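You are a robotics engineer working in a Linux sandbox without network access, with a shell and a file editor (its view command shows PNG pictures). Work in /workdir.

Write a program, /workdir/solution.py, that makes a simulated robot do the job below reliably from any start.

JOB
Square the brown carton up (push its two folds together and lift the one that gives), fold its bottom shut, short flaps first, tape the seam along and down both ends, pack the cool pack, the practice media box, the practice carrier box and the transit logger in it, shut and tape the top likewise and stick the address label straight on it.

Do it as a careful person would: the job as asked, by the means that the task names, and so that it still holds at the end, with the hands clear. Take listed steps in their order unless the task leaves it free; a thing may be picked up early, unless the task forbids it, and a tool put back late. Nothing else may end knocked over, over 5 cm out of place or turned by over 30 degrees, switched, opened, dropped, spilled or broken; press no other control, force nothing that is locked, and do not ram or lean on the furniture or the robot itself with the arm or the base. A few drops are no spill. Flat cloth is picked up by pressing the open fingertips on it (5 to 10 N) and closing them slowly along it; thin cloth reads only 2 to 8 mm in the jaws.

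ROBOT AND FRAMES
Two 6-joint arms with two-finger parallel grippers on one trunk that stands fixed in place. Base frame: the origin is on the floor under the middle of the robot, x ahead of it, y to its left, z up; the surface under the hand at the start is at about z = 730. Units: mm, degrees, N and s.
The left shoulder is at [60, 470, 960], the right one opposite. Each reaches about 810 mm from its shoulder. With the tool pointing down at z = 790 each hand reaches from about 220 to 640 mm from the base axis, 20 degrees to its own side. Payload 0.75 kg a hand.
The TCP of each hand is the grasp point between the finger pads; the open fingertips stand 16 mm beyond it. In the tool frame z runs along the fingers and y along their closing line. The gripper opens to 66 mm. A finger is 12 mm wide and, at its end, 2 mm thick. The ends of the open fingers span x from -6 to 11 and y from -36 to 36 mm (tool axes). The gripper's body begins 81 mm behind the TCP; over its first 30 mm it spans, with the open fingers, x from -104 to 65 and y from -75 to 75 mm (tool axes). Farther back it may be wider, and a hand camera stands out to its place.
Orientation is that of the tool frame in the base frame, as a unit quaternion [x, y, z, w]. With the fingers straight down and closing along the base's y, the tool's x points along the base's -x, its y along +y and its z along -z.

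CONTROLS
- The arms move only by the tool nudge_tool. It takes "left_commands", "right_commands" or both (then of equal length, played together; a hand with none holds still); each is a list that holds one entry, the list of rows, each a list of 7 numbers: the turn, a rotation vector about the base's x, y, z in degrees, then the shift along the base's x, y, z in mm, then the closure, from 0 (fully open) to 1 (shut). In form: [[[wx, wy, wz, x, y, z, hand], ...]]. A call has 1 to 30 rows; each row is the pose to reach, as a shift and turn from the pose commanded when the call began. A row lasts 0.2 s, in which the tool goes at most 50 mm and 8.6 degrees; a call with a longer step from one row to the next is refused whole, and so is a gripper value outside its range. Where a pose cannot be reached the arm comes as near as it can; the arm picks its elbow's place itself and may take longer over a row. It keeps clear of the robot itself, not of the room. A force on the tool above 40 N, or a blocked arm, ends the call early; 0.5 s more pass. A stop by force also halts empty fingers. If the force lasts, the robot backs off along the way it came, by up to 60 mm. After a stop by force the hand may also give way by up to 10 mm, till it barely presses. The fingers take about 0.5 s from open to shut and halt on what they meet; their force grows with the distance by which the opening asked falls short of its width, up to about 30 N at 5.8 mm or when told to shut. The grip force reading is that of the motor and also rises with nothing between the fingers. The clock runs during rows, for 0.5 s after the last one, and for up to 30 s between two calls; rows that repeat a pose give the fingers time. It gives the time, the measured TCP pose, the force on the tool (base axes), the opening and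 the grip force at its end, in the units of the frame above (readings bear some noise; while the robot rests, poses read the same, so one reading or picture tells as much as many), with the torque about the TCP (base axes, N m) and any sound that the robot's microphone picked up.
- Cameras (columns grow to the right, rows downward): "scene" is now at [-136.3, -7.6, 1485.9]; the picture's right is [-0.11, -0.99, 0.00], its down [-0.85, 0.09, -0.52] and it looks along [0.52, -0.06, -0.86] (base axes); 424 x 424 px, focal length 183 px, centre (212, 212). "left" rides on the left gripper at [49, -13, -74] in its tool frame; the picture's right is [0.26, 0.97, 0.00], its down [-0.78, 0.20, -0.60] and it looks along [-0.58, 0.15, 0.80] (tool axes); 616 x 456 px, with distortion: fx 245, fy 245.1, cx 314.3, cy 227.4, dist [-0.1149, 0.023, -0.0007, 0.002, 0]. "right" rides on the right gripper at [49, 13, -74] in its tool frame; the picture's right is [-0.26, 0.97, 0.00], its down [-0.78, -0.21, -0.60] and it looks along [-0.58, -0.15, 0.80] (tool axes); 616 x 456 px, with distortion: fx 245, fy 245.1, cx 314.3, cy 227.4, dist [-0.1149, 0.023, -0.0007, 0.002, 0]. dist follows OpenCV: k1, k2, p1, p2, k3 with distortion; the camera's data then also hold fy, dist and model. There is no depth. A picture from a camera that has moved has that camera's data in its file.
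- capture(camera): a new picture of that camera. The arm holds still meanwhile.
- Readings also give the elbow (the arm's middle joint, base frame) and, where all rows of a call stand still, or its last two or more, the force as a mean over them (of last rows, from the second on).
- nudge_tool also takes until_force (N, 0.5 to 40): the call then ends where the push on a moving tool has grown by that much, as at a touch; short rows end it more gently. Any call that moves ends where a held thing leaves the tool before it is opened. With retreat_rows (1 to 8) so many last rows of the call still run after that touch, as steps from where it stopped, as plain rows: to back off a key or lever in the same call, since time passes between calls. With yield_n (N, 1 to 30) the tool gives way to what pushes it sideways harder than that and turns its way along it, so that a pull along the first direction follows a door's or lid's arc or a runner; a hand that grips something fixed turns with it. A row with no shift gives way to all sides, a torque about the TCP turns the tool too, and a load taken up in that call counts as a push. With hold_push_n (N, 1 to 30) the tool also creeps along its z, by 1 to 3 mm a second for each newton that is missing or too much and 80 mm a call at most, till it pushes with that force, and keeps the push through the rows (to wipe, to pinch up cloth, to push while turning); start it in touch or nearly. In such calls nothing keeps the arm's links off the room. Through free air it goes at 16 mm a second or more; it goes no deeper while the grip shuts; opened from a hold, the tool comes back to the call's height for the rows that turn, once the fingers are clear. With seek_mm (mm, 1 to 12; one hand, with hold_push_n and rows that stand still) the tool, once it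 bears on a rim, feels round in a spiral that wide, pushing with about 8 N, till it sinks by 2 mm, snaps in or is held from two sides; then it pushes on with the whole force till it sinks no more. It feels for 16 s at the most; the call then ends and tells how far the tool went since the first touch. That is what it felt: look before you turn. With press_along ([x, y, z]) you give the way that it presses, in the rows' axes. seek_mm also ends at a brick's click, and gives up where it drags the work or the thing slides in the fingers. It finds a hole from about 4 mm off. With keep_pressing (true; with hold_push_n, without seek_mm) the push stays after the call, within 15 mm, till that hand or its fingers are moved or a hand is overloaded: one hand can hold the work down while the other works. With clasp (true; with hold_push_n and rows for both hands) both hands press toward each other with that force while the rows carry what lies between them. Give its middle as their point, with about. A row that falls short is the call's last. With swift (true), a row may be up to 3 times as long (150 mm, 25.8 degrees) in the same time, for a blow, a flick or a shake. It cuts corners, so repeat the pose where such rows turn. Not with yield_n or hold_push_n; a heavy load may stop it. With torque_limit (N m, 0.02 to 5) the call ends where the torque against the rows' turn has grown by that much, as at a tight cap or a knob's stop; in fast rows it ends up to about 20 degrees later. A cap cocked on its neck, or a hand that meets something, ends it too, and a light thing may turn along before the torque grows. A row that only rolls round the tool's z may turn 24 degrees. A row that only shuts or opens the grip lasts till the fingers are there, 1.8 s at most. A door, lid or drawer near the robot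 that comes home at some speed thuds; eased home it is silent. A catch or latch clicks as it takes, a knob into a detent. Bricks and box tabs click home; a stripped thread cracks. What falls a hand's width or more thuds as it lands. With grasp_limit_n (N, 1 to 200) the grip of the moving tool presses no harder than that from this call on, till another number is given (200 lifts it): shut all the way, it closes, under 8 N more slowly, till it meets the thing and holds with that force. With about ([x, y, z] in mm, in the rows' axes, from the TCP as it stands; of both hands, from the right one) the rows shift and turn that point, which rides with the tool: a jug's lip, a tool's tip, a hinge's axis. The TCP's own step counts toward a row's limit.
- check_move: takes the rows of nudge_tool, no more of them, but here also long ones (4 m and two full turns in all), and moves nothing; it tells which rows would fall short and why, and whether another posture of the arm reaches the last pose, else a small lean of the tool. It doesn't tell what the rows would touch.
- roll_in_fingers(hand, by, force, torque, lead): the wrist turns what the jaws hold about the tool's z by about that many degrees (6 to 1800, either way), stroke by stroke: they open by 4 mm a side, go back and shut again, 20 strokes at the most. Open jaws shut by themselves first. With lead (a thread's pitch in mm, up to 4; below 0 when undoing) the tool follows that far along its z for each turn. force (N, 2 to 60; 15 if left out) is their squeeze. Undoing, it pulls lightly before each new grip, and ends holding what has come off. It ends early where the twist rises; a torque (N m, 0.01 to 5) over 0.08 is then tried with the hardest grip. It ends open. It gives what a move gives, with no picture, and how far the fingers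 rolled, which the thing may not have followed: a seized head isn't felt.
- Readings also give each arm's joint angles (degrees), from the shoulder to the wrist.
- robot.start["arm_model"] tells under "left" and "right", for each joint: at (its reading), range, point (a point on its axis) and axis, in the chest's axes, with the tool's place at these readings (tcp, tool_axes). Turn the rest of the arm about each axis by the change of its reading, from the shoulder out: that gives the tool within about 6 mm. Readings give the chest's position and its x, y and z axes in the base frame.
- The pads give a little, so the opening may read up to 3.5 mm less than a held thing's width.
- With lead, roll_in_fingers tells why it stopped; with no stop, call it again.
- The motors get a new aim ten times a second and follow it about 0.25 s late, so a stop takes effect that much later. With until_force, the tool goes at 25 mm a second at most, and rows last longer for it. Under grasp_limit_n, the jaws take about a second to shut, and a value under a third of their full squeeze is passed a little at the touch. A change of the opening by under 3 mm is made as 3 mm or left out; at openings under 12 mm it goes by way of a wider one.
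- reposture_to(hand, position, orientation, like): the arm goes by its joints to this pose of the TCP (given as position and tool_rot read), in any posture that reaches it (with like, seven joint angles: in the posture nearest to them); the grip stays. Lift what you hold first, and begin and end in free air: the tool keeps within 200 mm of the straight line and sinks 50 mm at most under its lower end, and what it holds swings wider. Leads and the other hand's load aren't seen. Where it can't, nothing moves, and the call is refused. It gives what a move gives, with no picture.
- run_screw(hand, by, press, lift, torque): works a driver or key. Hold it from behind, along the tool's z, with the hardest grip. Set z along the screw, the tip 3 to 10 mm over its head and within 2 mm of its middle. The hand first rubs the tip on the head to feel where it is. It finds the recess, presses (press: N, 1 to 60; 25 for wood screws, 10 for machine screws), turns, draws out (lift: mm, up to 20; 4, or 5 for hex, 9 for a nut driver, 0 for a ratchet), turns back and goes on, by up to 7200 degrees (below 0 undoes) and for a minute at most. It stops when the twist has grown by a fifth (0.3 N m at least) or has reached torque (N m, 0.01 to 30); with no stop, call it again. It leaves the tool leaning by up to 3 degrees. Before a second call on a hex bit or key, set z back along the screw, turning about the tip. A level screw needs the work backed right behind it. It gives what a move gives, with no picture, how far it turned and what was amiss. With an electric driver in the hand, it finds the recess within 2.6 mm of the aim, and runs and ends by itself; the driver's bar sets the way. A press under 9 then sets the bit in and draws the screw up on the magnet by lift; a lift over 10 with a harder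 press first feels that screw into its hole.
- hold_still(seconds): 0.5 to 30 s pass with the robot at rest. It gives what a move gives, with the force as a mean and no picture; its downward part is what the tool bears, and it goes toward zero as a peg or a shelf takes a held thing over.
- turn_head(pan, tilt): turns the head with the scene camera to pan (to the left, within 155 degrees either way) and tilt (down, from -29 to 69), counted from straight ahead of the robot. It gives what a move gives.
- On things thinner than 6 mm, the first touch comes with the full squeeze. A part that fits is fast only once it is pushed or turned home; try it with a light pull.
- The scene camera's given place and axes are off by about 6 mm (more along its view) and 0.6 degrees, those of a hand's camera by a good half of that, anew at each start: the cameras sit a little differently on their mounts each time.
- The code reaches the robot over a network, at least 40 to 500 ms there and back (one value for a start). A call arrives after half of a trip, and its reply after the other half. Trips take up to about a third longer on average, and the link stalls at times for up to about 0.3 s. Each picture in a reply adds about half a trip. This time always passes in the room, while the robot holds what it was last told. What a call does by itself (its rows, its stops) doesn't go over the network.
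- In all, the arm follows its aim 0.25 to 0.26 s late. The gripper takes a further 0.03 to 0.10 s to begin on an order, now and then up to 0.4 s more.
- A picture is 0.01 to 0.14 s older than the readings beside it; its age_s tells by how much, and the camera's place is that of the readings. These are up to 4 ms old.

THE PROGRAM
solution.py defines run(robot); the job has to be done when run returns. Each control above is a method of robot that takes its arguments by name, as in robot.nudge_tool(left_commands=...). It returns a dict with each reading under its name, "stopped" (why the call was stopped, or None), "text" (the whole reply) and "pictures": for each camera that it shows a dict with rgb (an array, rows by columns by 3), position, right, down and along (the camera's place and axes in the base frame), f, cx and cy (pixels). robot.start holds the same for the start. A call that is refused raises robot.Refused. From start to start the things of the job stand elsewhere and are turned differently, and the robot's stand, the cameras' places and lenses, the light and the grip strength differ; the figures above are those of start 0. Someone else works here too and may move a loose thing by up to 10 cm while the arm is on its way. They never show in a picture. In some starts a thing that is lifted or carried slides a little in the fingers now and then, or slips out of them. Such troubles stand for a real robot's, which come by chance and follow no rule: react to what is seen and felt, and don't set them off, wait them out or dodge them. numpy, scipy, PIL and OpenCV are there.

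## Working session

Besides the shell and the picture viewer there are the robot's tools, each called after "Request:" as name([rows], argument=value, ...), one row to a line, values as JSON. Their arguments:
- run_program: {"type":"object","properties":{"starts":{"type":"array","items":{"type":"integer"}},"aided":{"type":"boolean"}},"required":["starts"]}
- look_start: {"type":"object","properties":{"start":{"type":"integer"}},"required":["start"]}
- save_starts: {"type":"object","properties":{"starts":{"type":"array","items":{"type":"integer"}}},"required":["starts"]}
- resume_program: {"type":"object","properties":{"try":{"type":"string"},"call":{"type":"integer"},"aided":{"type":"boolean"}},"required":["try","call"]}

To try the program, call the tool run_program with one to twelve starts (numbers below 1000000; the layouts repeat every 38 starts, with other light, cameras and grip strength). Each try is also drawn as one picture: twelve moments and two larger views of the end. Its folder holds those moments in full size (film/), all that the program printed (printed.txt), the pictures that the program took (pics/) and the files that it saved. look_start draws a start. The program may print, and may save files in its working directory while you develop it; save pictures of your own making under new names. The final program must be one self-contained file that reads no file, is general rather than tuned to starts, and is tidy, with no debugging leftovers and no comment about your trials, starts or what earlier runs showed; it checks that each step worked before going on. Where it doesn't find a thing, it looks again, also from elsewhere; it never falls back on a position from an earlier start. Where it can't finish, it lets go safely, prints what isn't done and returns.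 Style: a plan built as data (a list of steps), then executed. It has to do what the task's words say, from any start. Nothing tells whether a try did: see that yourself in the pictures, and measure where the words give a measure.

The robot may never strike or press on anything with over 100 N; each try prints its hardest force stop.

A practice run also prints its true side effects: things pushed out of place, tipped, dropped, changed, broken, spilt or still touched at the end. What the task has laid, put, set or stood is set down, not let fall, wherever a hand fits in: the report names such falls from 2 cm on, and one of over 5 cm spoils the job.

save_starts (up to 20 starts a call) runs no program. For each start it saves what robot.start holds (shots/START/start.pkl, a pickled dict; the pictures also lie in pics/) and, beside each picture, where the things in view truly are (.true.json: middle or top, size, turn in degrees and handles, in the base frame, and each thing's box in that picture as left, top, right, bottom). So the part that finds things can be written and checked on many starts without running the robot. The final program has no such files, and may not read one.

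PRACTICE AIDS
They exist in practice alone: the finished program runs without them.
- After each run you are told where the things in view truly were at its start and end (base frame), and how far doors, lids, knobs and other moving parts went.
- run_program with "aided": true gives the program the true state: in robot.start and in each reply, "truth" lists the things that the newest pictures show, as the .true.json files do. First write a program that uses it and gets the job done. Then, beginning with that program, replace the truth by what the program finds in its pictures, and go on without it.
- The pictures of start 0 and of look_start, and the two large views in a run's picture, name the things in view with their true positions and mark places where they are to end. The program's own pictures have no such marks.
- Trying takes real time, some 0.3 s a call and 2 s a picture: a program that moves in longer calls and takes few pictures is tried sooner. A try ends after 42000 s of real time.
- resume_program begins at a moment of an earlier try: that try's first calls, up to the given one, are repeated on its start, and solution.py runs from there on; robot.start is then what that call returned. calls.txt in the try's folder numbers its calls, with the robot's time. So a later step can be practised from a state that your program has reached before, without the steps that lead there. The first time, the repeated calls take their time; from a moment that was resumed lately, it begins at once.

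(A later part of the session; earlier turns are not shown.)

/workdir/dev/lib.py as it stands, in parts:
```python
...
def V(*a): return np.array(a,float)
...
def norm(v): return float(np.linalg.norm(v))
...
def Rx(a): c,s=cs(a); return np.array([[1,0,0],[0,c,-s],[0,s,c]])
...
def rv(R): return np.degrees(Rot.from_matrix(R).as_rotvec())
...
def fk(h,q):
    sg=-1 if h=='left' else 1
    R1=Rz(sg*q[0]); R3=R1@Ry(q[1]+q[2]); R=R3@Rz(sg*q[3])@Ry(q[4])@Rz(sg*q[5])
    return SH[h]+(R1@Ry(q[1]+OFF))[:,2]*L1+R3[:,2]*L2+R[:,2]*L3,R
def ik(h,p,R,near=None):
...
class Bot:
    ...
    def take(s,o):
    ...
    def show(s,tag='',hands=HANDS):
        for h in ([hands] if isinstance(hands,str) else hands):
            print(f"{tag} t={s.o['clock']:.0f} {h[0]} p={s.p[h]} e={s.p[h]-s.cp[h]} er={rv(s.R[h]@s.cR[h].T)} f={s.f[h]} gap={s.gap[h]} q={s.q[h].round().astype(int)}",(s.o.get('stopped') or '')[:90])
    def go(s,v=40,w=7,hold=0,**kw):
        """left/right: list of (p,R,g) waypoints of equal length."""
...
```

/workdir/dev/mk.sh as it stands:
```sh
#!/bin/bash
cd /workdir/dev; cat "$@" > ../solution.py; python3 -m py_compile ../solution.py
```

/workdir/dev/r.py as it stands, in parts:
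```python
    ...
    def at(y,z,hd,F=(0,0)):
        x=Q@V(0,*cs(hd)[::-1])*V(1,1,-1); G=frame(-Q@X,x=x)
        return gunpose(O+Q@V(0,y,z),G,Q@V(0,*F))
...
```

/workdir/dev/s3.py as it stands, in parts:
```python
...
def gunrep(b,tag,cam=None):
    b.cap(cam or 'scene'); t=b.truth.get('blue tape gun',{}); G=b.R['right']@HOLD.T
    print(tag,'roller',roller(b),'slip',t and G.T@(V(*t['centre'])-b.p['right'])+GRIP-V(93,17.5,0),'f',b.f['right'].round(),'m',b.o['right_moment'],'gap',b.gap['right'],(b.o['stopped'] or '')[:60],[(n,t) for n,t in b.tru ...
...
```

```bash
cd /workdir; cat dev/lib.py; cat dev/s3.py; cat dev/r.py
```

```text
import numpy as np, cv2, pickle, time
from scipy.spatial.transform import Rotation as Rot
np.set_printoptions(precision=1, suppress=True, linewidth=200)
HANDS=('left','right')
SH={'left':np.array([60.,470,960]),'right':np.array([60.,-470,960])}
L1,L2,L3=305.9,300.,199.7
OFF=11.25
LIM=np.array([[-175,175],[-104,70],[2,178],[-175,175],[-105,126],[-175,175.]])
def V(*a): return np.array(a,float)
X,Y,Z=np.eye(3)
def norm(v): return float(np.linalg.norm(v))
def unit(v): v=np.asarray(v,float); return v/np.linalg.norm(v)
def rot(axis,a): return Rot.from_rotvec(unit(axis)*np.radians(a)).as_matrix()
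def cs(a): return np.cos(np.radians(a)),np.sin(np.radians(a))
def Rx(a): c,s=cs(a); return np.array([[1,0,0],[0,c,-s],[0,s,c]])
def Ry(a): c,s=cs(a); return np.array([[c,0,s],[0,1,0],[-s,0,c]])
def Rz(a): c,s=cs(a); return np.array([[c,-s,0],[s,c,0],[0,0,1]])
def rv(R): return np.degrees(Rot.from_matrix(R).as_rotvec())
def vr(v): return Rot.from_rotvec(np.radians(v)).as_matrix()
def frame(z,y=None,x=None):
    z=unit(z)
    if y is not None:
        x=unit(np.cross(y,z)); y=np.cross(z,x)
    else:
        y=unit(np.cross(z,x)); x=np.cross(y,z)
    return np.column_stack([x,y,z])
DOWN=frame((0,0,-1),(0,1,0))
def fk(h,q):
    sg=-1 if h=='left' else 1
    R1=Rz(sg*q[0]); R3=R1@Ry(q[1]+q[2]); R=R3@Rz(sg*q[3])@Ry(q[4])@Rz(sg*q[5])
    return SH[h]+(R1@Ry(q[1]+OFF))[:,2]*L1+R3[:,2]*L2+R[:,2]*L3,R
def ik(h,p,R,near=None):
    sg=-1 if h=='left' else 1
    w=p-R[:,2]*L3-SH[h]
    yaw=np.degrees(np.arctan2(w[1],w[0])); r=np.hypot(w[0],w[1]); d=np.linalg.norm(w)
    el=np.degrees(np.arccos(np.clip((d*d-L1*L1-L2*L2)/(2*L1*L2),-1,1)))
    a=np.degrees(np.arctan2(r,w[2]))-np.degrees(np.arctan2(L2*np.sin(np.radians(el)),L1+L2*np.cos(np.radians(el))))
    M=(Rz(yaw)@Ry(a+el)).T@R
    out=[]
    for s in (1,-1):
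        b=s*np.degrees(np.arccos(np.clip(M[2,2],-1,1)))
        c=np.degrees(np.arctan2(s*M[1,2],s*M[0,2])); e=np.degrees(np.arctan2(s*M[2,1],-s*M[2,0]))
        out.append(np.array([sg*yaw,a-OFF,el+OFF,sg*c,b,sg*e]))
    return out[0] if near is None else min(out,key=lambda q:abs(q-near).sum())
def margin(q): return min((q-LIM[:,0]).min(),(LIM[:,1]-q).min(),q[2]-OFF-8)
OFFS={'left':V(.07,-.1,-.09,1.68,-2.09,-1),'right':V(-1.7,-.21,.28,2.61,.99,-.12)}
def split(R0,R1):
    ax=np.cross(R0[:,2],R1[:,2]); sw=ax/(norm(ax)+1e-12)*np.degrees(np.arctan2(norm(ax),R0[:,2]@R1[:,2]))
    M=(vr(sw)@R0).T@R1; return sw,np.degrees(np.arctan2(M[1,0],M[0,0]))
class Bot:
    def __init__(s,robot):
        s.r=robot; s.log=[]; s.off=dict(OFFS); s.take(robot.start)
        s.cp={h:s.p[h].copy() for h in HANDS}; s.cR={h:s.R[h].copy() for h in HANDS}
        s.g={h:(0. if s.gap[h]>64 else 1. if s.gf[h]>5 else 1-s.gap[h]/66) for h in HANDS}
    def shift(s,h,p,R,sg):
        q=ik(h,p,R,s.q[h]); p0,R0=fk(h,q); p1,R1=fk(h,q+sg*s.off[h])
        return p+p1-p0,R1@R0.T@R
    def take(s,o):
        s.o=o; s.q={h:np.delete(V(*o[h+'_joint angles']),2) for h in HANDS}; s.p={}; s.R={}; s.raw={}
        for h in HANDS:
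            s.raw[h]=V(*o[h+'_position']),Rot.from_quat(o[h+'_tool_rot']).as_matrix()
            s.p[h],s.R[h]=s.shift(h,*s.raw[h],1)
        s.f={h:V(*o[h+'_ft_force']) for h in HANDS}
        s.gap={h:o[h+'_finger_gap'] for h in HANDS}
        s.gf={h:o[h+'_grip_force'] for h in HANDS}
        for k,v in o.items():
            if 'sound' in k or 'heard' in k: print('SOUND',v)
    def show(s,tag='',hands=HANDS):
        for h in ([hands] if isinstance(hands,str) else hands):
            print(f"{tag} t={s.o['clock']:.0f} {h[0]} p={s.p[h]} e={s.p[h]-s.cp[h]} er={rv(s.R[h]@s.cR[h].T)} f={s.f[h]} gap={s.gap[h]} q={s.q[h].round().astype(int)}",(s.o.get('stopped') or '')[:90])
    def go(s,v=40,w=7,hold=0,**kw):
        """left/right: list of (p,R,g) waypoints of equal length."""
        W={h:kw.pop(h) for h in HANDS if h in kw}
        W={h:(x if isinstance(x,list) else [x]) for h,x in W.items()}
        cur={h:(s.cp[h],s.cR[h],s.g[h]) for h in W}
        rows={h:[] for h in W}; qq=dict(s.q)
        for i in range(len(next(iter(W.values())))):
            tg={h:tuple(c if a is None else a for a,c in zip(tuple(W[h][i])+(None,)*(3-len(W[h][i])),cur[h])) for h in W}
            tw={}
            for h in W:
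                sw,t=split(cur[h][1],tg[h][1]); best=None
                for t2 in ([t] if abs(t)<25 and norm(sw)<40 else (t,t-360*np.sign(t))):
                    q=qq[h]; m=99
                    for k in np.linspace(0,1,13)[1:]:
                        q1=ik(h,cur[h][0]+(tg[h][0]-cur[h][0])*k,vr(sw*k)@cur[h][1]@Rz(t2*k),q); m=min(m,margin(q1),70-abs(q1-q).max()); q=q1
                    if best is None or m>best[0]+3 and best[0]<3: best=m,t2,q
                tw[h]=sw,best[1]; qq[h]=best[2]
            n=max(int(np.ceil(max(norm(tg[h][0]-cur[h][0])/v,np.hypot(norm(tw[h][0]),tw[h][1])/w,1e-3))) for h in W)
            for h in W:
                for k in range(1,n+1):
                    rows[h].append((cur[h][0]+(tg[h][0]-cur[h][0])*k/n,vr(tw[h][0]*k/n)@cur[h][1]@Rz(tw[h][1]*k/n),tg[h][2]))
            cur=tg
        for h in W:
            rows[h]+=[rows[h][-1]]*hold
            m=min(margin(ik(h,p,R,s.q[h])) for p,R,g in rows[h])
            if m<1: print('LIMIT',h,m,ik(h,*rows[h][-1][:2],s.q[h]))
        N=len(next(iter(rows.values())))
        for i in range(0,N,30):
            cmd={}
            for h in W:
                p0,R0=s.shift(h,s.cp[h],s.cR[h],-1); cmd[h+'_commands']=[[]]
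                for p,R,g in rows[h][i:i+30]:
                    p,R=s.shift(h,p,R,-1); cmd[h+'_commands'][0].append([*map(float,rv(R@R0.T)),*map(float,p-p0),float(g)])
            s.take(s.r.nudge_tool(**cmd,**kw))
            for h in W: s.cp[h],s.cR[h],s.g[h]=rows[h][i:i+30][-1]
            if not s.o['stopped']:
                for h in W: s.log.append((h,ik(h,*s.shift(h,s.cp[h],s.cR[h],-1),s.q[h]),s.q[h],s.f[h],V(*s.o[h+'_moment']),ik(h,*s.raw[h],s.q[h])))
            if 'short' in s.o['text']: print('TEXT',[l for l in s.o['text'].splitlines() if 'short' in l])
            if s.o['stopped']:
                'changed by as much' in s.o['stopped'] or print('STOP',s.o['stopped'][:90])
                for h in W: s.cp[h],s.cR[h]=s.p[h].copy(),s.R[h].copy()
                return s.o['stopped']
    def settle(s,hands=HANDS,tol=1.5,n=3,axes=None):
        hands=[hands] if isinstance(hands,str) else hands
        for i in range(n):
            W={}
            for h in hands:
                e=s.cp[h]-s.p[h]; r=rv(s.cR[h]@s.R[h].T)
                if axes is not None: e=e*axes
                if norm(e)>tol or norm(r)>tol*.6: W[h]=(s.cp[h]+e*.9,vr(r*.9)@s.cR[h])
            if not W: break
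            keep=dict(s.cp),dict(s.cR); s.go(**W); s.cp,s.cR=keep
    def jump(s,h,p,R,like=None):
        q=ik(h,p,R,like)-s.off[h]; pp,RR=fk(h,q)
        s.take(s.r.reposture_to(hand=h,position=list(pp),orientation=list(Rot.from_matrix(RR).as_quat()),like=list(np.insert(q,2,0))))
        s.cp[h],s.cR[h]=p,R
    def cap(s,cam='scene'):
        o=s.r.capture(camera=cam); s.truth={t['name']:t for t in o.get('truth',[])}
        return o['pictures'][cam]
    def box(s,tag='',cam='scene'):
        s.cap(cam); T=s.truth; c=T.get('brown carton')
        print(tag,'BOX',c and (c['centre'],c['yaw'],c['tilt']),' '.join(''.join(w[0] for w in n.split()[2:])+'=%d'%t['now'] for n,t in sorted(T.items(),key=lambda a:a[0].split()[::-1]) if 'now' in t and (t['now']>1 or t['now']<-1)))
CAMP={'left':V(49,-13,-74),'right':V(49,13,-74)}
CAMA={'left':V(-.58,.15,.80),'right':V(-.58,-.15,.80)}
CAMR={'left':V(.26,.97,0),'right':V(-.26,.97,0)}
def aim(h,eye,target,right):
    Rc=frame(V(*target)-V(*eye),x=right); Rt=frame(CAMA[h],x=CAMR[h]); R=Rc@Rt.T
    return V(*eye)-R@CAMP[h],R
def tip(p,R,g=None): return (V(*p)-R[:,2]*16,R,g)
def jac(h,q):
    p,R=fk(h,q); J=[]
    for d in np.eye(6)*.01:
        a,B=fk(h,q+d); J.append(np.r_[(a-p)/1000,np.radians(rv(B@R.T))]/np.radians(.01))
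    return np.array(J).T
KP=V(70,170,190,65,90,30)
def give(h,p,R,F,near=None):
    q=ik(h,p,R,near); return fk(h,q+np.degrees(jac(h,q)[:3].T@F/KP))
def push(h,p,R,F=(0,0,0),g=None): return (*give(h,V(*p)-R[:,2]*16,R,V(*F)),g)
def tz(b,h): return b.p[h]+b.R[h][:,2]*16
def ang(b,tag='',full=False):
    b.cap(); T=b.truth; c=T.get('brown carton',{})
    a=[180-T[k]['now'] if 'back' in k else T[k]['now'] for k in ('brown carton back wall','brown carton left wall','brown carton right wall') if k in T]
    fl=' '.join(''.join(w[0] for w in n.split()[2:4])+'=%d'%t['now'] for n,t in sorted(T.items(),key=lambda a:a[0].split()[::-1]) if 'flap' in n and abs(t['now'])>1.5)
    print(tag,a and round(a[0],1),fl,*[c.get(k,'') for k in ('centre','yaw','tilt')],*([tz(b,'left'),tz(b,'right'),b.f['left'].round(),b.f['right'].round()] if full else []),(b.o['stopped'] or '')[:40])
    return a[0] if a else None
def where(b):
    b.cap(); t=b.truth['brown carton inside']; Q=Rz(t['yaw']+90); return V(*t['top'][:2],0)+Q@V(45,0,0),Q
def touch(b,h,d=25): b.go(**{h:(b.cp[h]-Z*d,)},until_force=5,v=3); return tz(b,h)[2]
def pose(b,cams=('scene',)):
    T={}
    for c in cams: b.cap(c); T.update(b.truth)
    th=[180-t['now'] if 'back' in n else t['now'] for n,t in T.items() if n.endswith('wall')]; th=th[0] if th else 90
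    c_,s=cs(th); M={'front':V(0,75*c_,-75*s-1.75),'back':V(0,-75*c_,75*s+1.75),'left':V(0,110+1.75*s,1.75*c_),'right':V(0,-110-1.75*s,-1.75*c_)}
    A=[];B=[]
    for n,t in T.items():
        w=n.split()
        if n=='brown carton': A.append(M['front']); B.append(t['centre'])
        elif w[-1]=='wall': A.append(M[w[2]]); B.append(t['centre'])
        elif w[-1]=='flap': A.append(M[w[2]]+X*(1 if w[3]=='top' else -1)*(50.75 if w[2] in('front','back') else 47)); B.append(t['pivot'])
    A=np.array(A);B=np.array(B,float); R=Rot.align_vectors(B-B.mean(0),A-A.mean(0))[0].as_matrix()
    O=B.mean(0)-R@A.mean(0); yaw=np.degrees(np.arctan2(-R[0,1],R[1,1]))
    fl=' '.join(''.join(w[0] for w in n.split()[2:4])+'=%d'%t['now'] for n,t in sorted(T.items(),key=lambda a:a[0].split()[::-1]) if 'flap' in n and abs(t['now'])>1.5)
    b.desc=f"O={O} yaw={yaw:.1f} u={R[:,0]*57.3} roll={R[2,1]*57.3:.0f} th={th:.1f} {fl}"
    return O,Rz(yaw),th
def rep(b,tag,full=False):
    r=pose(b); print(tag,b.desc,*([tz(b,'left'),tz(b,'right'),b.f['left'].round(),b.f['right'].round()] if full else []),(b.o['stopped'] or '')[:40]); return r
GRIP=V(46,0,0); ROLLER=V(230,-33,0); HOLD=Ry(-4)@DOWN
def gunG(s,tau,al):
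    c,n=cs(al); x=s*c+tau*n; y=s*n-tau*c; return np.column_stack([x,y,np.cross(x,y)])
def gunpose(P,G,F=(0,0,0)):
    p,R=P+G@(GRIP-ROLLER),G@HOLD; q=ik('right',p,R); J=jac('right',q); F=V(*F)
    return (*fk('right',q+np.degrees(J.T@np.r_[F,np.cross(P-p,F)/1000]/KP)),1)
def roller(b): G=b.R['right']@HOLD.T; return b.p['right']+G@(ROLLER-GRIP)
def gunrep(b,tag,cam=None):
    b.cap(cam or 'scene'); t=b.truth.get('blue tape gun',{}); G=b.R['right']@HOLD.T
    print(tag,'roller',roller(b),'slip',t and G.T@(V(*t['centre'])-b.p['right'])+GRIP-V(93,17.5,0),'f',b.f['right'].round(),'m',b.o['right_moment'],'gap',b.gap['right'],(b.o['stopped'] or '')[:60],[(n,t) for n,t in b.truth.items() if 'tape' in n and 'gun' not in n])
def pickgun(b):
    b.cap(); t=b.truth.get('blue tape gun',dict(yaw=10,handles=[(355,-424,759)])); G=Rz(t['yaw']); o=V(*t['handles'][0]); p=o+G@GRIP; R=G@HOLD
    b.go(right=[(p+Z*150,R,.2),(p-R[:,2]*45,R,.2)]); b.settle('right')
    b.go(right=(p,R,.2),v=12); b.settle('right'); b.go(right=(p,R,1),hold=3); gunrep(b,'grip')
    b.go(right=(p+Z*80,R,1),v=5); gunrep(b,'lift'); b.go(right=(p+Z*150,Rx(70)@R,1),v=6,w=3); gunrep(b,'roll')
    return p,R
def run(robot):
    b=Bot(robot); O,Q,th=rep(b,'start'); R=b.R['left']; p=tz(b,'left')
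    b.go(left=push('left',V(*p[:2],908),R,(0,0,-10),0),v=5); O,Q,th=rep(b,'flat',1); O[2]=908.5
    b.go(right=(V(350,-350,1000),DOWN)); pickgun(b)
    def at(y,z,hd,F=(0,0)):
        x=Q@V(0,*cs(hd)[::-1])*V(1,1,-1); G=frame(-Q@X,x=x)
        return gunpose(O+Q@V(0,y,z),G,Q@V(0,*F))
    b.go(right=[at(-220,20,35),at(-145,-45,35)],v=12,w=3); b.settle('right'); gunrep(b,'pre','right')
    b.go(right=at(-125,-45,35,(5,0)),v=3); gunrep(b,'press','right'); rep(b,'')
    b.go(right=at(-125,-12,35,(5,2)),v=3); gunrep(b,'up','right'); rep(b,'')
    b.go(right=[at(-112-14*cs(a)[0],-2+14*cs(a)[1],35-a/4,(5*cs(a)[0],-5*cs(a)[1])) for a in (0,30,60,90)],v=3); gunrep(b,'corner','right'); rep(b,'')
    b.go(right=at(-50,12,10,(3,-6)),v=4); gunrep(b,'top','right'); rep(b,'')
```

```bash
cd /workdir; cat dev/s1.py dev/s2.py; cat runs/051_start3/calls.txt | tail -40
```

```text
def buckle(b,tl=18,F=19,first=True):
    c,Q=where(b); W=lambda y,z,x=0:c+Q@V(x,y,z); L=lambda h:Q.T@(tz(b,h)-c)
    RL0=Q@Rx(-5)@Rz(90)@DOWN; RL=Q@Rx(-tl)@Rz(90)@DOWN; RR=lambda t=0:Q@Rx(t)@Rz(-90)@DOWN
    if first:
        b.go(left=[(V(350,250,950),DOWN),tip(W(124,850),RL0),tip(W(124,750),RL0)],right=[(V(350,-300,950),DOWN),tip(W(-279,850),RR()),tip(W(-279,760),RR())]); b.settle()
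        b.go(left=[tip(W(124,740),RL0),tip(W(160,740),RL0)],v=10)
    for k in range(4):
        b.go(left=tip(W(124,740),RL),right=tip(W(-279,740),RR())); b.settle()
        b.go(left=push('left',W(124,728),RL,Q@V(0,0,-10)),right=push('right',W(-279,728),RR(),Q@V(0,0,-7)),v=4); yl=L('left')[1]; z=L('right')[2]
        b.go(left=push('left',W(yl,728),RL,Q@V(0,-5,-12)),right=push('right',W(yl-387,728),RR(),Q@V(0,9,-7)),v=5)
        yr=L('right')[1]; print(z,L('left'),L('right'))
        b.go(left=push('left',W(yl,730),RL,Q@V(0,-F*.6,-13)),right=push('right',W(yr,729),RR(),Q@V(0,F,-6)),v=5); yr=L('right')[1]; print(L('right'))
        for lift in (25,45,70):
            b.go(right=push('right',W(yr+lift**2/500,730+lift),RR(),Q@V(0,F,2)),v=3 if lift<50 else 4); th=ang(b,f"{lift} {L('left')} {L('right')}")
        if th>10: return th,W,Q,yl,yr,RL,RR
        b.go(right=[tip(W(yr,735),RR()),tip(W(yr-15,740),RR())],v=8); b.go(left=tip(W(yl+5,740),RL)); c,Q=where(b)
    raise SystemExit
def square(b):
    th,W,Q,yl,yr,RL,RR=buckle(b)
    RL=Q@Rx(-28)@Rz(90)@DOWN
    def C(th): c_,s=cs(th); return W(yr+150*(1-c_),730+150*s-th*.1)
    b.go(left=push('left',W(yl,730),RL,Q@V(0,-1,-6)),right=push('right',C(38),RR(),Q@V(0,2,0)),v=8)
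    b.go(right=[tip(C(a),RR()) for a in (45,55,65,75,84)],v=12); b.settle('right'); ang(b,84,1)
    P=C(84)-Q@X*34; Rv=lambda psi,t=20:Q@Rz(psi-90)@Rx(t)@DOWN
    fin=lambda p,R,F=(0,0,0):push('right',p+R[:,1]*34,R,Q@V(*F))
    b.go(right=[fin(P,Rv(0,22))]+[fin(P+Q@Y*12*(1-cs(a)[0]),Rv(a,22)) for a in (22,45,67,90)],w=5); b.settle('right'); ang(b,'yaw',1)
    P=P+Q@Y*12
    b.go(right=fin(P-Z*10,Rv(90),(0,0,-6)),v=3); ang(b,'press',1); b.cap('right')
    b.go(left=[tip(tz(b,'left')+Q@V(0,12,8),RL),tip(tz(b,'left')+Q@V(0,70,70),RL),tip(tz(b,'left')+Q@V(0,180,200),RL)],v=20); th=ang(b,'free',1)
    P=tz(b,'right')-b.R['right'][:,1]*34
    A=lambda a:P+Q@V(0,150*(cs(th)[0]-cs(a)[0]),150*(cs(a)[1]-cs(th)[1]))
    top=135
    b.go(right=[fin(A(a),Rv(90),(0,1,-6*np.clip((top-a)/30,0,1))) for a in np.linspace(th,top,8)],v=8); ang(b,top,1)
    b.go(right=[fin(A(top-10)+Z*8,Rv(90)),fin(A(95)+Z*25-Q@Y*15,Rv(90)),fin(A(90)+Z*40-Q@Y*80,Rv(90))],v=12); th=ang(b,'rel',1)
    if abs(th-90)>15: raise SystemExit
def clasp(O,Qb,half,F,hs,d=(0,0,0)):
    out={}
    for (h,sg),(roll,t,side) in zip((('left',1),('right',-1)),hs):
        R=Qb@Ry(roll)@Rx(-sg*(90-t))@Rz(-sg*side*90)@DOWN
        edge=max((R[:,0]*x for x in (-5,5)),key=lambda e:-sg*e@Qb[:,1])*min(1,abs(t)/10)
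        out[h]=push(h,O+Qb@(V(0,sg*half,0)+V(*d))-edge,R,Qb@V(0,-sg*F,0),0)
    return out
def path(ps): return {h:[p[h] for p in ps] for h in HANDS}
HOME=V(400,-40,730)
def stand(b):
    O,Q,th=rep(b,'start'); t=16; F=8
    c=lambda O,Q,half=113.5,F=F,k=0:clasp(O,Q,half,F,((-45,t,-1),(45,t*(1-2*k),1)),(0,0,20))
    b.go(**path([c(O+Z*100,Q,180,0),c(O,Q,145,0)])); b.settle()
    b.go(**c(O,Q),v=6); rep(b,'clasp',1)
    A=HOME+Z*175
    b.go(**c(O+Z*30,Q),v=10); rep(b,'lift',1)
    b.go(**path([c(A,Ry(a),k=a/90) for a in range(0,46,15)]),v=15,w=5); rep(b,'45',1)
    b.go(**path([c(A,Ry(a),k=a/90) for a in range(45,91,15)]),v=15,w=5); O,Q,th=rep(b,'turned',1)
    if O[2]<870: raise SystemExit
    b.go(**c(HOME+Z*135,Ry(90),k=1),v=10); rep(b,'low',1)
    b.go(**c(HOME+Z*123,Ry(90),k=1),v=4); rep(b,'down',1)
    b.go(**path([c(HOME+Z*123,Ry(90),150,0,1),c(HOME+Z*250,Ry(90),220,0,1)]),v=15); O,Q,th=rep(b,'free',1)
    if abs(th-90)>15 or abs(O[2]-855)>8: raise SystemExit
def shorts(b,H):
    O,Q,th=rep(b,'start'); O=V(*O[:2],H)
    def at(a,out=0,up=0):
        K=(0,30,60,90,120); r=np.interp(a,K,(55,55,52,42,36))+up; t=np.interp(a,K,(78,55,30,22,18))
        c,s=cs(a); n=out+3+5*abs(cs(90-a-t)[1])
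        return {h:tip(O+Q@V(0,sg*(110-r*s+n*c),r*c+n*s),Q@Rx(-sg*t)@Rz(sg*90)@DOWN,0) for h,sg in (('left',1),('right',-1))}
    b.go(**path([at(0,70,20),at(0,20)])); b.settle()
    b.go(**path([at(x) for x in np.linspace(0,90,10)]),v=8,w=4); b.settle(n=1); rep(b,90,1)
    b.go(**at(108),v=4); rep(b,105,1)
    b.go(**path([at(90),at(60),at(45,20),at(40,50,80)]),v=15); rep(b,'end')
def longs(b,H):
    O,Q,th=rep(b,'start'); O=V(*O[:2],H+3.75)
    def L(x,y,z,lean=22,F=0,Fx=0): return push('left',O+Q@V(x+34,y,z),Q@Rx(-lean)@Rz(90)@DOWN,Q@V(Fx,0,-F),0)
    def Rr(psi,x=25,y=-86,z=-8,F=0,tau=22,Fx=0):
        R0=Q@Ry(-tau)@Rx(52)@Rz(-90)@DOWN; T=rot(R0[:,2],-psi)
        return push('right',O+Q@V(x,y,z)+T@Q@Ry(-tau)@X*34,T@R0,Q@V(Fx,0,-F),0)
    def chk(tag):
        O,Q,th=rep(b,tag); O[2]=H+3.75; print('    ',*[(Q.T@(tz(b,h)+b.R[h][:,1]*s*34-O)).round().astype(int) for h in HANDS for s in (1,-1)],b.f['left'].round(),b.f['right'].round())
        if b.o['stopped'] and 'left the tool' not in b.o['stopped']: raise SystemExit
    b.go(left=[L(-108,120,110,55),L(-108,84,55,55)],right=[Rr(0,38,-120,110,tau=0),Rr(0,30,-84,50,tau=0)]); b.settle()
    b.go(left=L(-108,84,22,55),right=Rr(0,z=16,tau=0),v=8); b.settle(n=2,axes=V(1,1,0))
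    b.go(left=L(-108,84,-8,55,F=12),right=Rr(0,F=13,tau=0),v=8); chk('down')
    for psi in (20,40,57):
        b.go(right=Rr(psi,F=13,Fx=-psi/25),w=4); chk(psi)
    b.go(left=[L(-104,80,62,40),L(-100,25,62)],v=15); b.settle('left'); chk('over')
    arc=lambda a,r:(-77+r*cs(a)[1]-3*cs(a)[0],25,r*cs(a)[0]+3*cs(a)[1])
    b.go(left=[L(*arc(a,62),Fx=5) for a in (0,15,30,45)],v=6); b.settle('left',n=1); chk(45)
    b.go(left=L(-34,25,28,F=5),v=4); chk(52)
    p,R,g=Rr(57,z=5)
    b.go(right=[(p,R),(p+Q@V(0,-110,100),R)],v=12); chk('out')
    b.go(left=L(-34,25,2,F=14),v=5); b.settle('left',n=2,axes=V(1,1,0)); chk('flat'); b.cap('right'); b.cap('left')
88 146.1 s nudge_tool
89 147.0 s nudge_tool
90 147.2 s capture
91 150.0 s nudge_tool
92 150.2 s capture
93 154.4 s nudge_tool
94 154.6 s capture
95 157.8 s nudge_tool
96 158.1 s capture
97 160.7 s nudge_tool
98 160.9 s capture
99 163.1 s nudge_tool
100 164.0 s nudge_tool
101 165.1 s nudge_tool
102 166.6 s nudge_tool
103 168.3 s nudge_tool
104 168.5 s capture
105 172.5 s nudge_tool
106 172.7 s capture
107 178.4 s nudge_tool
108 178.6 s capture
109 185.4 s nudge_tool
110 191.1 s nudge_tool
111 192.0 s nudge_tool
112 193.0 s nudge_tool
113 194.0 s nudge_tool
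114 194.9 s nudge_tool
115 195.1 s capture
116 196.9 s nudge_tool
117 197.1 s capture
118 197.4 s capture
119 200.9 s nudge_tool
120 201.1 s capture
121 201.5 s capture
122 203.1 s nudge_tool
123 203.3 s capture
124 203.6 s capture
125 204.9 s nudge_tool
126 205.1 s capture
127 205.4 s capture
```

```bash
cd /workdir; python - <<'E'
import re
s=open('dev/lib.py').read()
s=s.replace("    def jump(s,h,p,R,like=None):","""    def glide(s,h,p,R,like,v=20,w=5,g=None):
        q0=ik(h,s.cp[h],s.cR[h],s.q[h]); q1=ik(h,p,R,like); P=[fk(h,q0+(q1-q0)*k) for k in np.linspace(0,1,201)]
        d=np.cumsum([0]+[max(norm(a[0]-c[0])/v,norm(rv(a[1]@c[1].T))/w,abs(q1-q0).max()/200/9) for a,c in zip(P,P[1:])])
        ks=np.interp(np.linspace(0,d[-1],int(d[-1])+2),d,np.linspace(0,1,201))[1:]; g=s.g[h] if g is None else g; qc=q0
        for i in range(0,len(ks),30):
            p0,R0=fk(h,qc-s.off[h]); rows=[]
            for k in ks[i:i+30]:
                qc=q0+(q1-q0)*k; a,B=fk(h,qc-s.off[h]); rows.append([*map(float,rv(B@R0.T)),*map(float,a-p0),float(g)])
            s.take(s.r.nudge_tool(**{h+'_commands':[rows]}))
            if s.o['stopped'] or 'short' in s.o['text']: print('GLIDE',s.o['stopped'],s.q[h],qc); s.cp[h],s.cR[h]=s.p[h],s.R[h]; return 'stop'
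        s.cp[h],s.cR[h],s.g[h]=p,R,g
    def jump(s,h,p,R,like=None):""")
open('dev/lib.py','w').write(s)
s=open('dev/s3.py').read()
s=s.replace("b.go(right=(p+Z*150,Rx(70)@R,1),v=6,w=3); gunrep(b,'roll')","b.go(right=(p+Z*200,R,1),v=10)")
open('dev/s3.py','w').write(s)
s=open('dev/r.py').read()
s=s.replace("b.go(right=[at(-220,20,35),at(-145,-45,35)],v=12,w=3)","b.glide('right',*at(-220,20,35)[:2],V(28,-26,154,-140,42,4),v=12,w=3); b.show('B','right'); b.go(right=at(-145,-45,35),v=12,w=3)")
open('dev/r.py','w').write(s)
E
dev/mk.sh lib.py s1.py s2.py s3.py r.py
```

```text
(no output)
```

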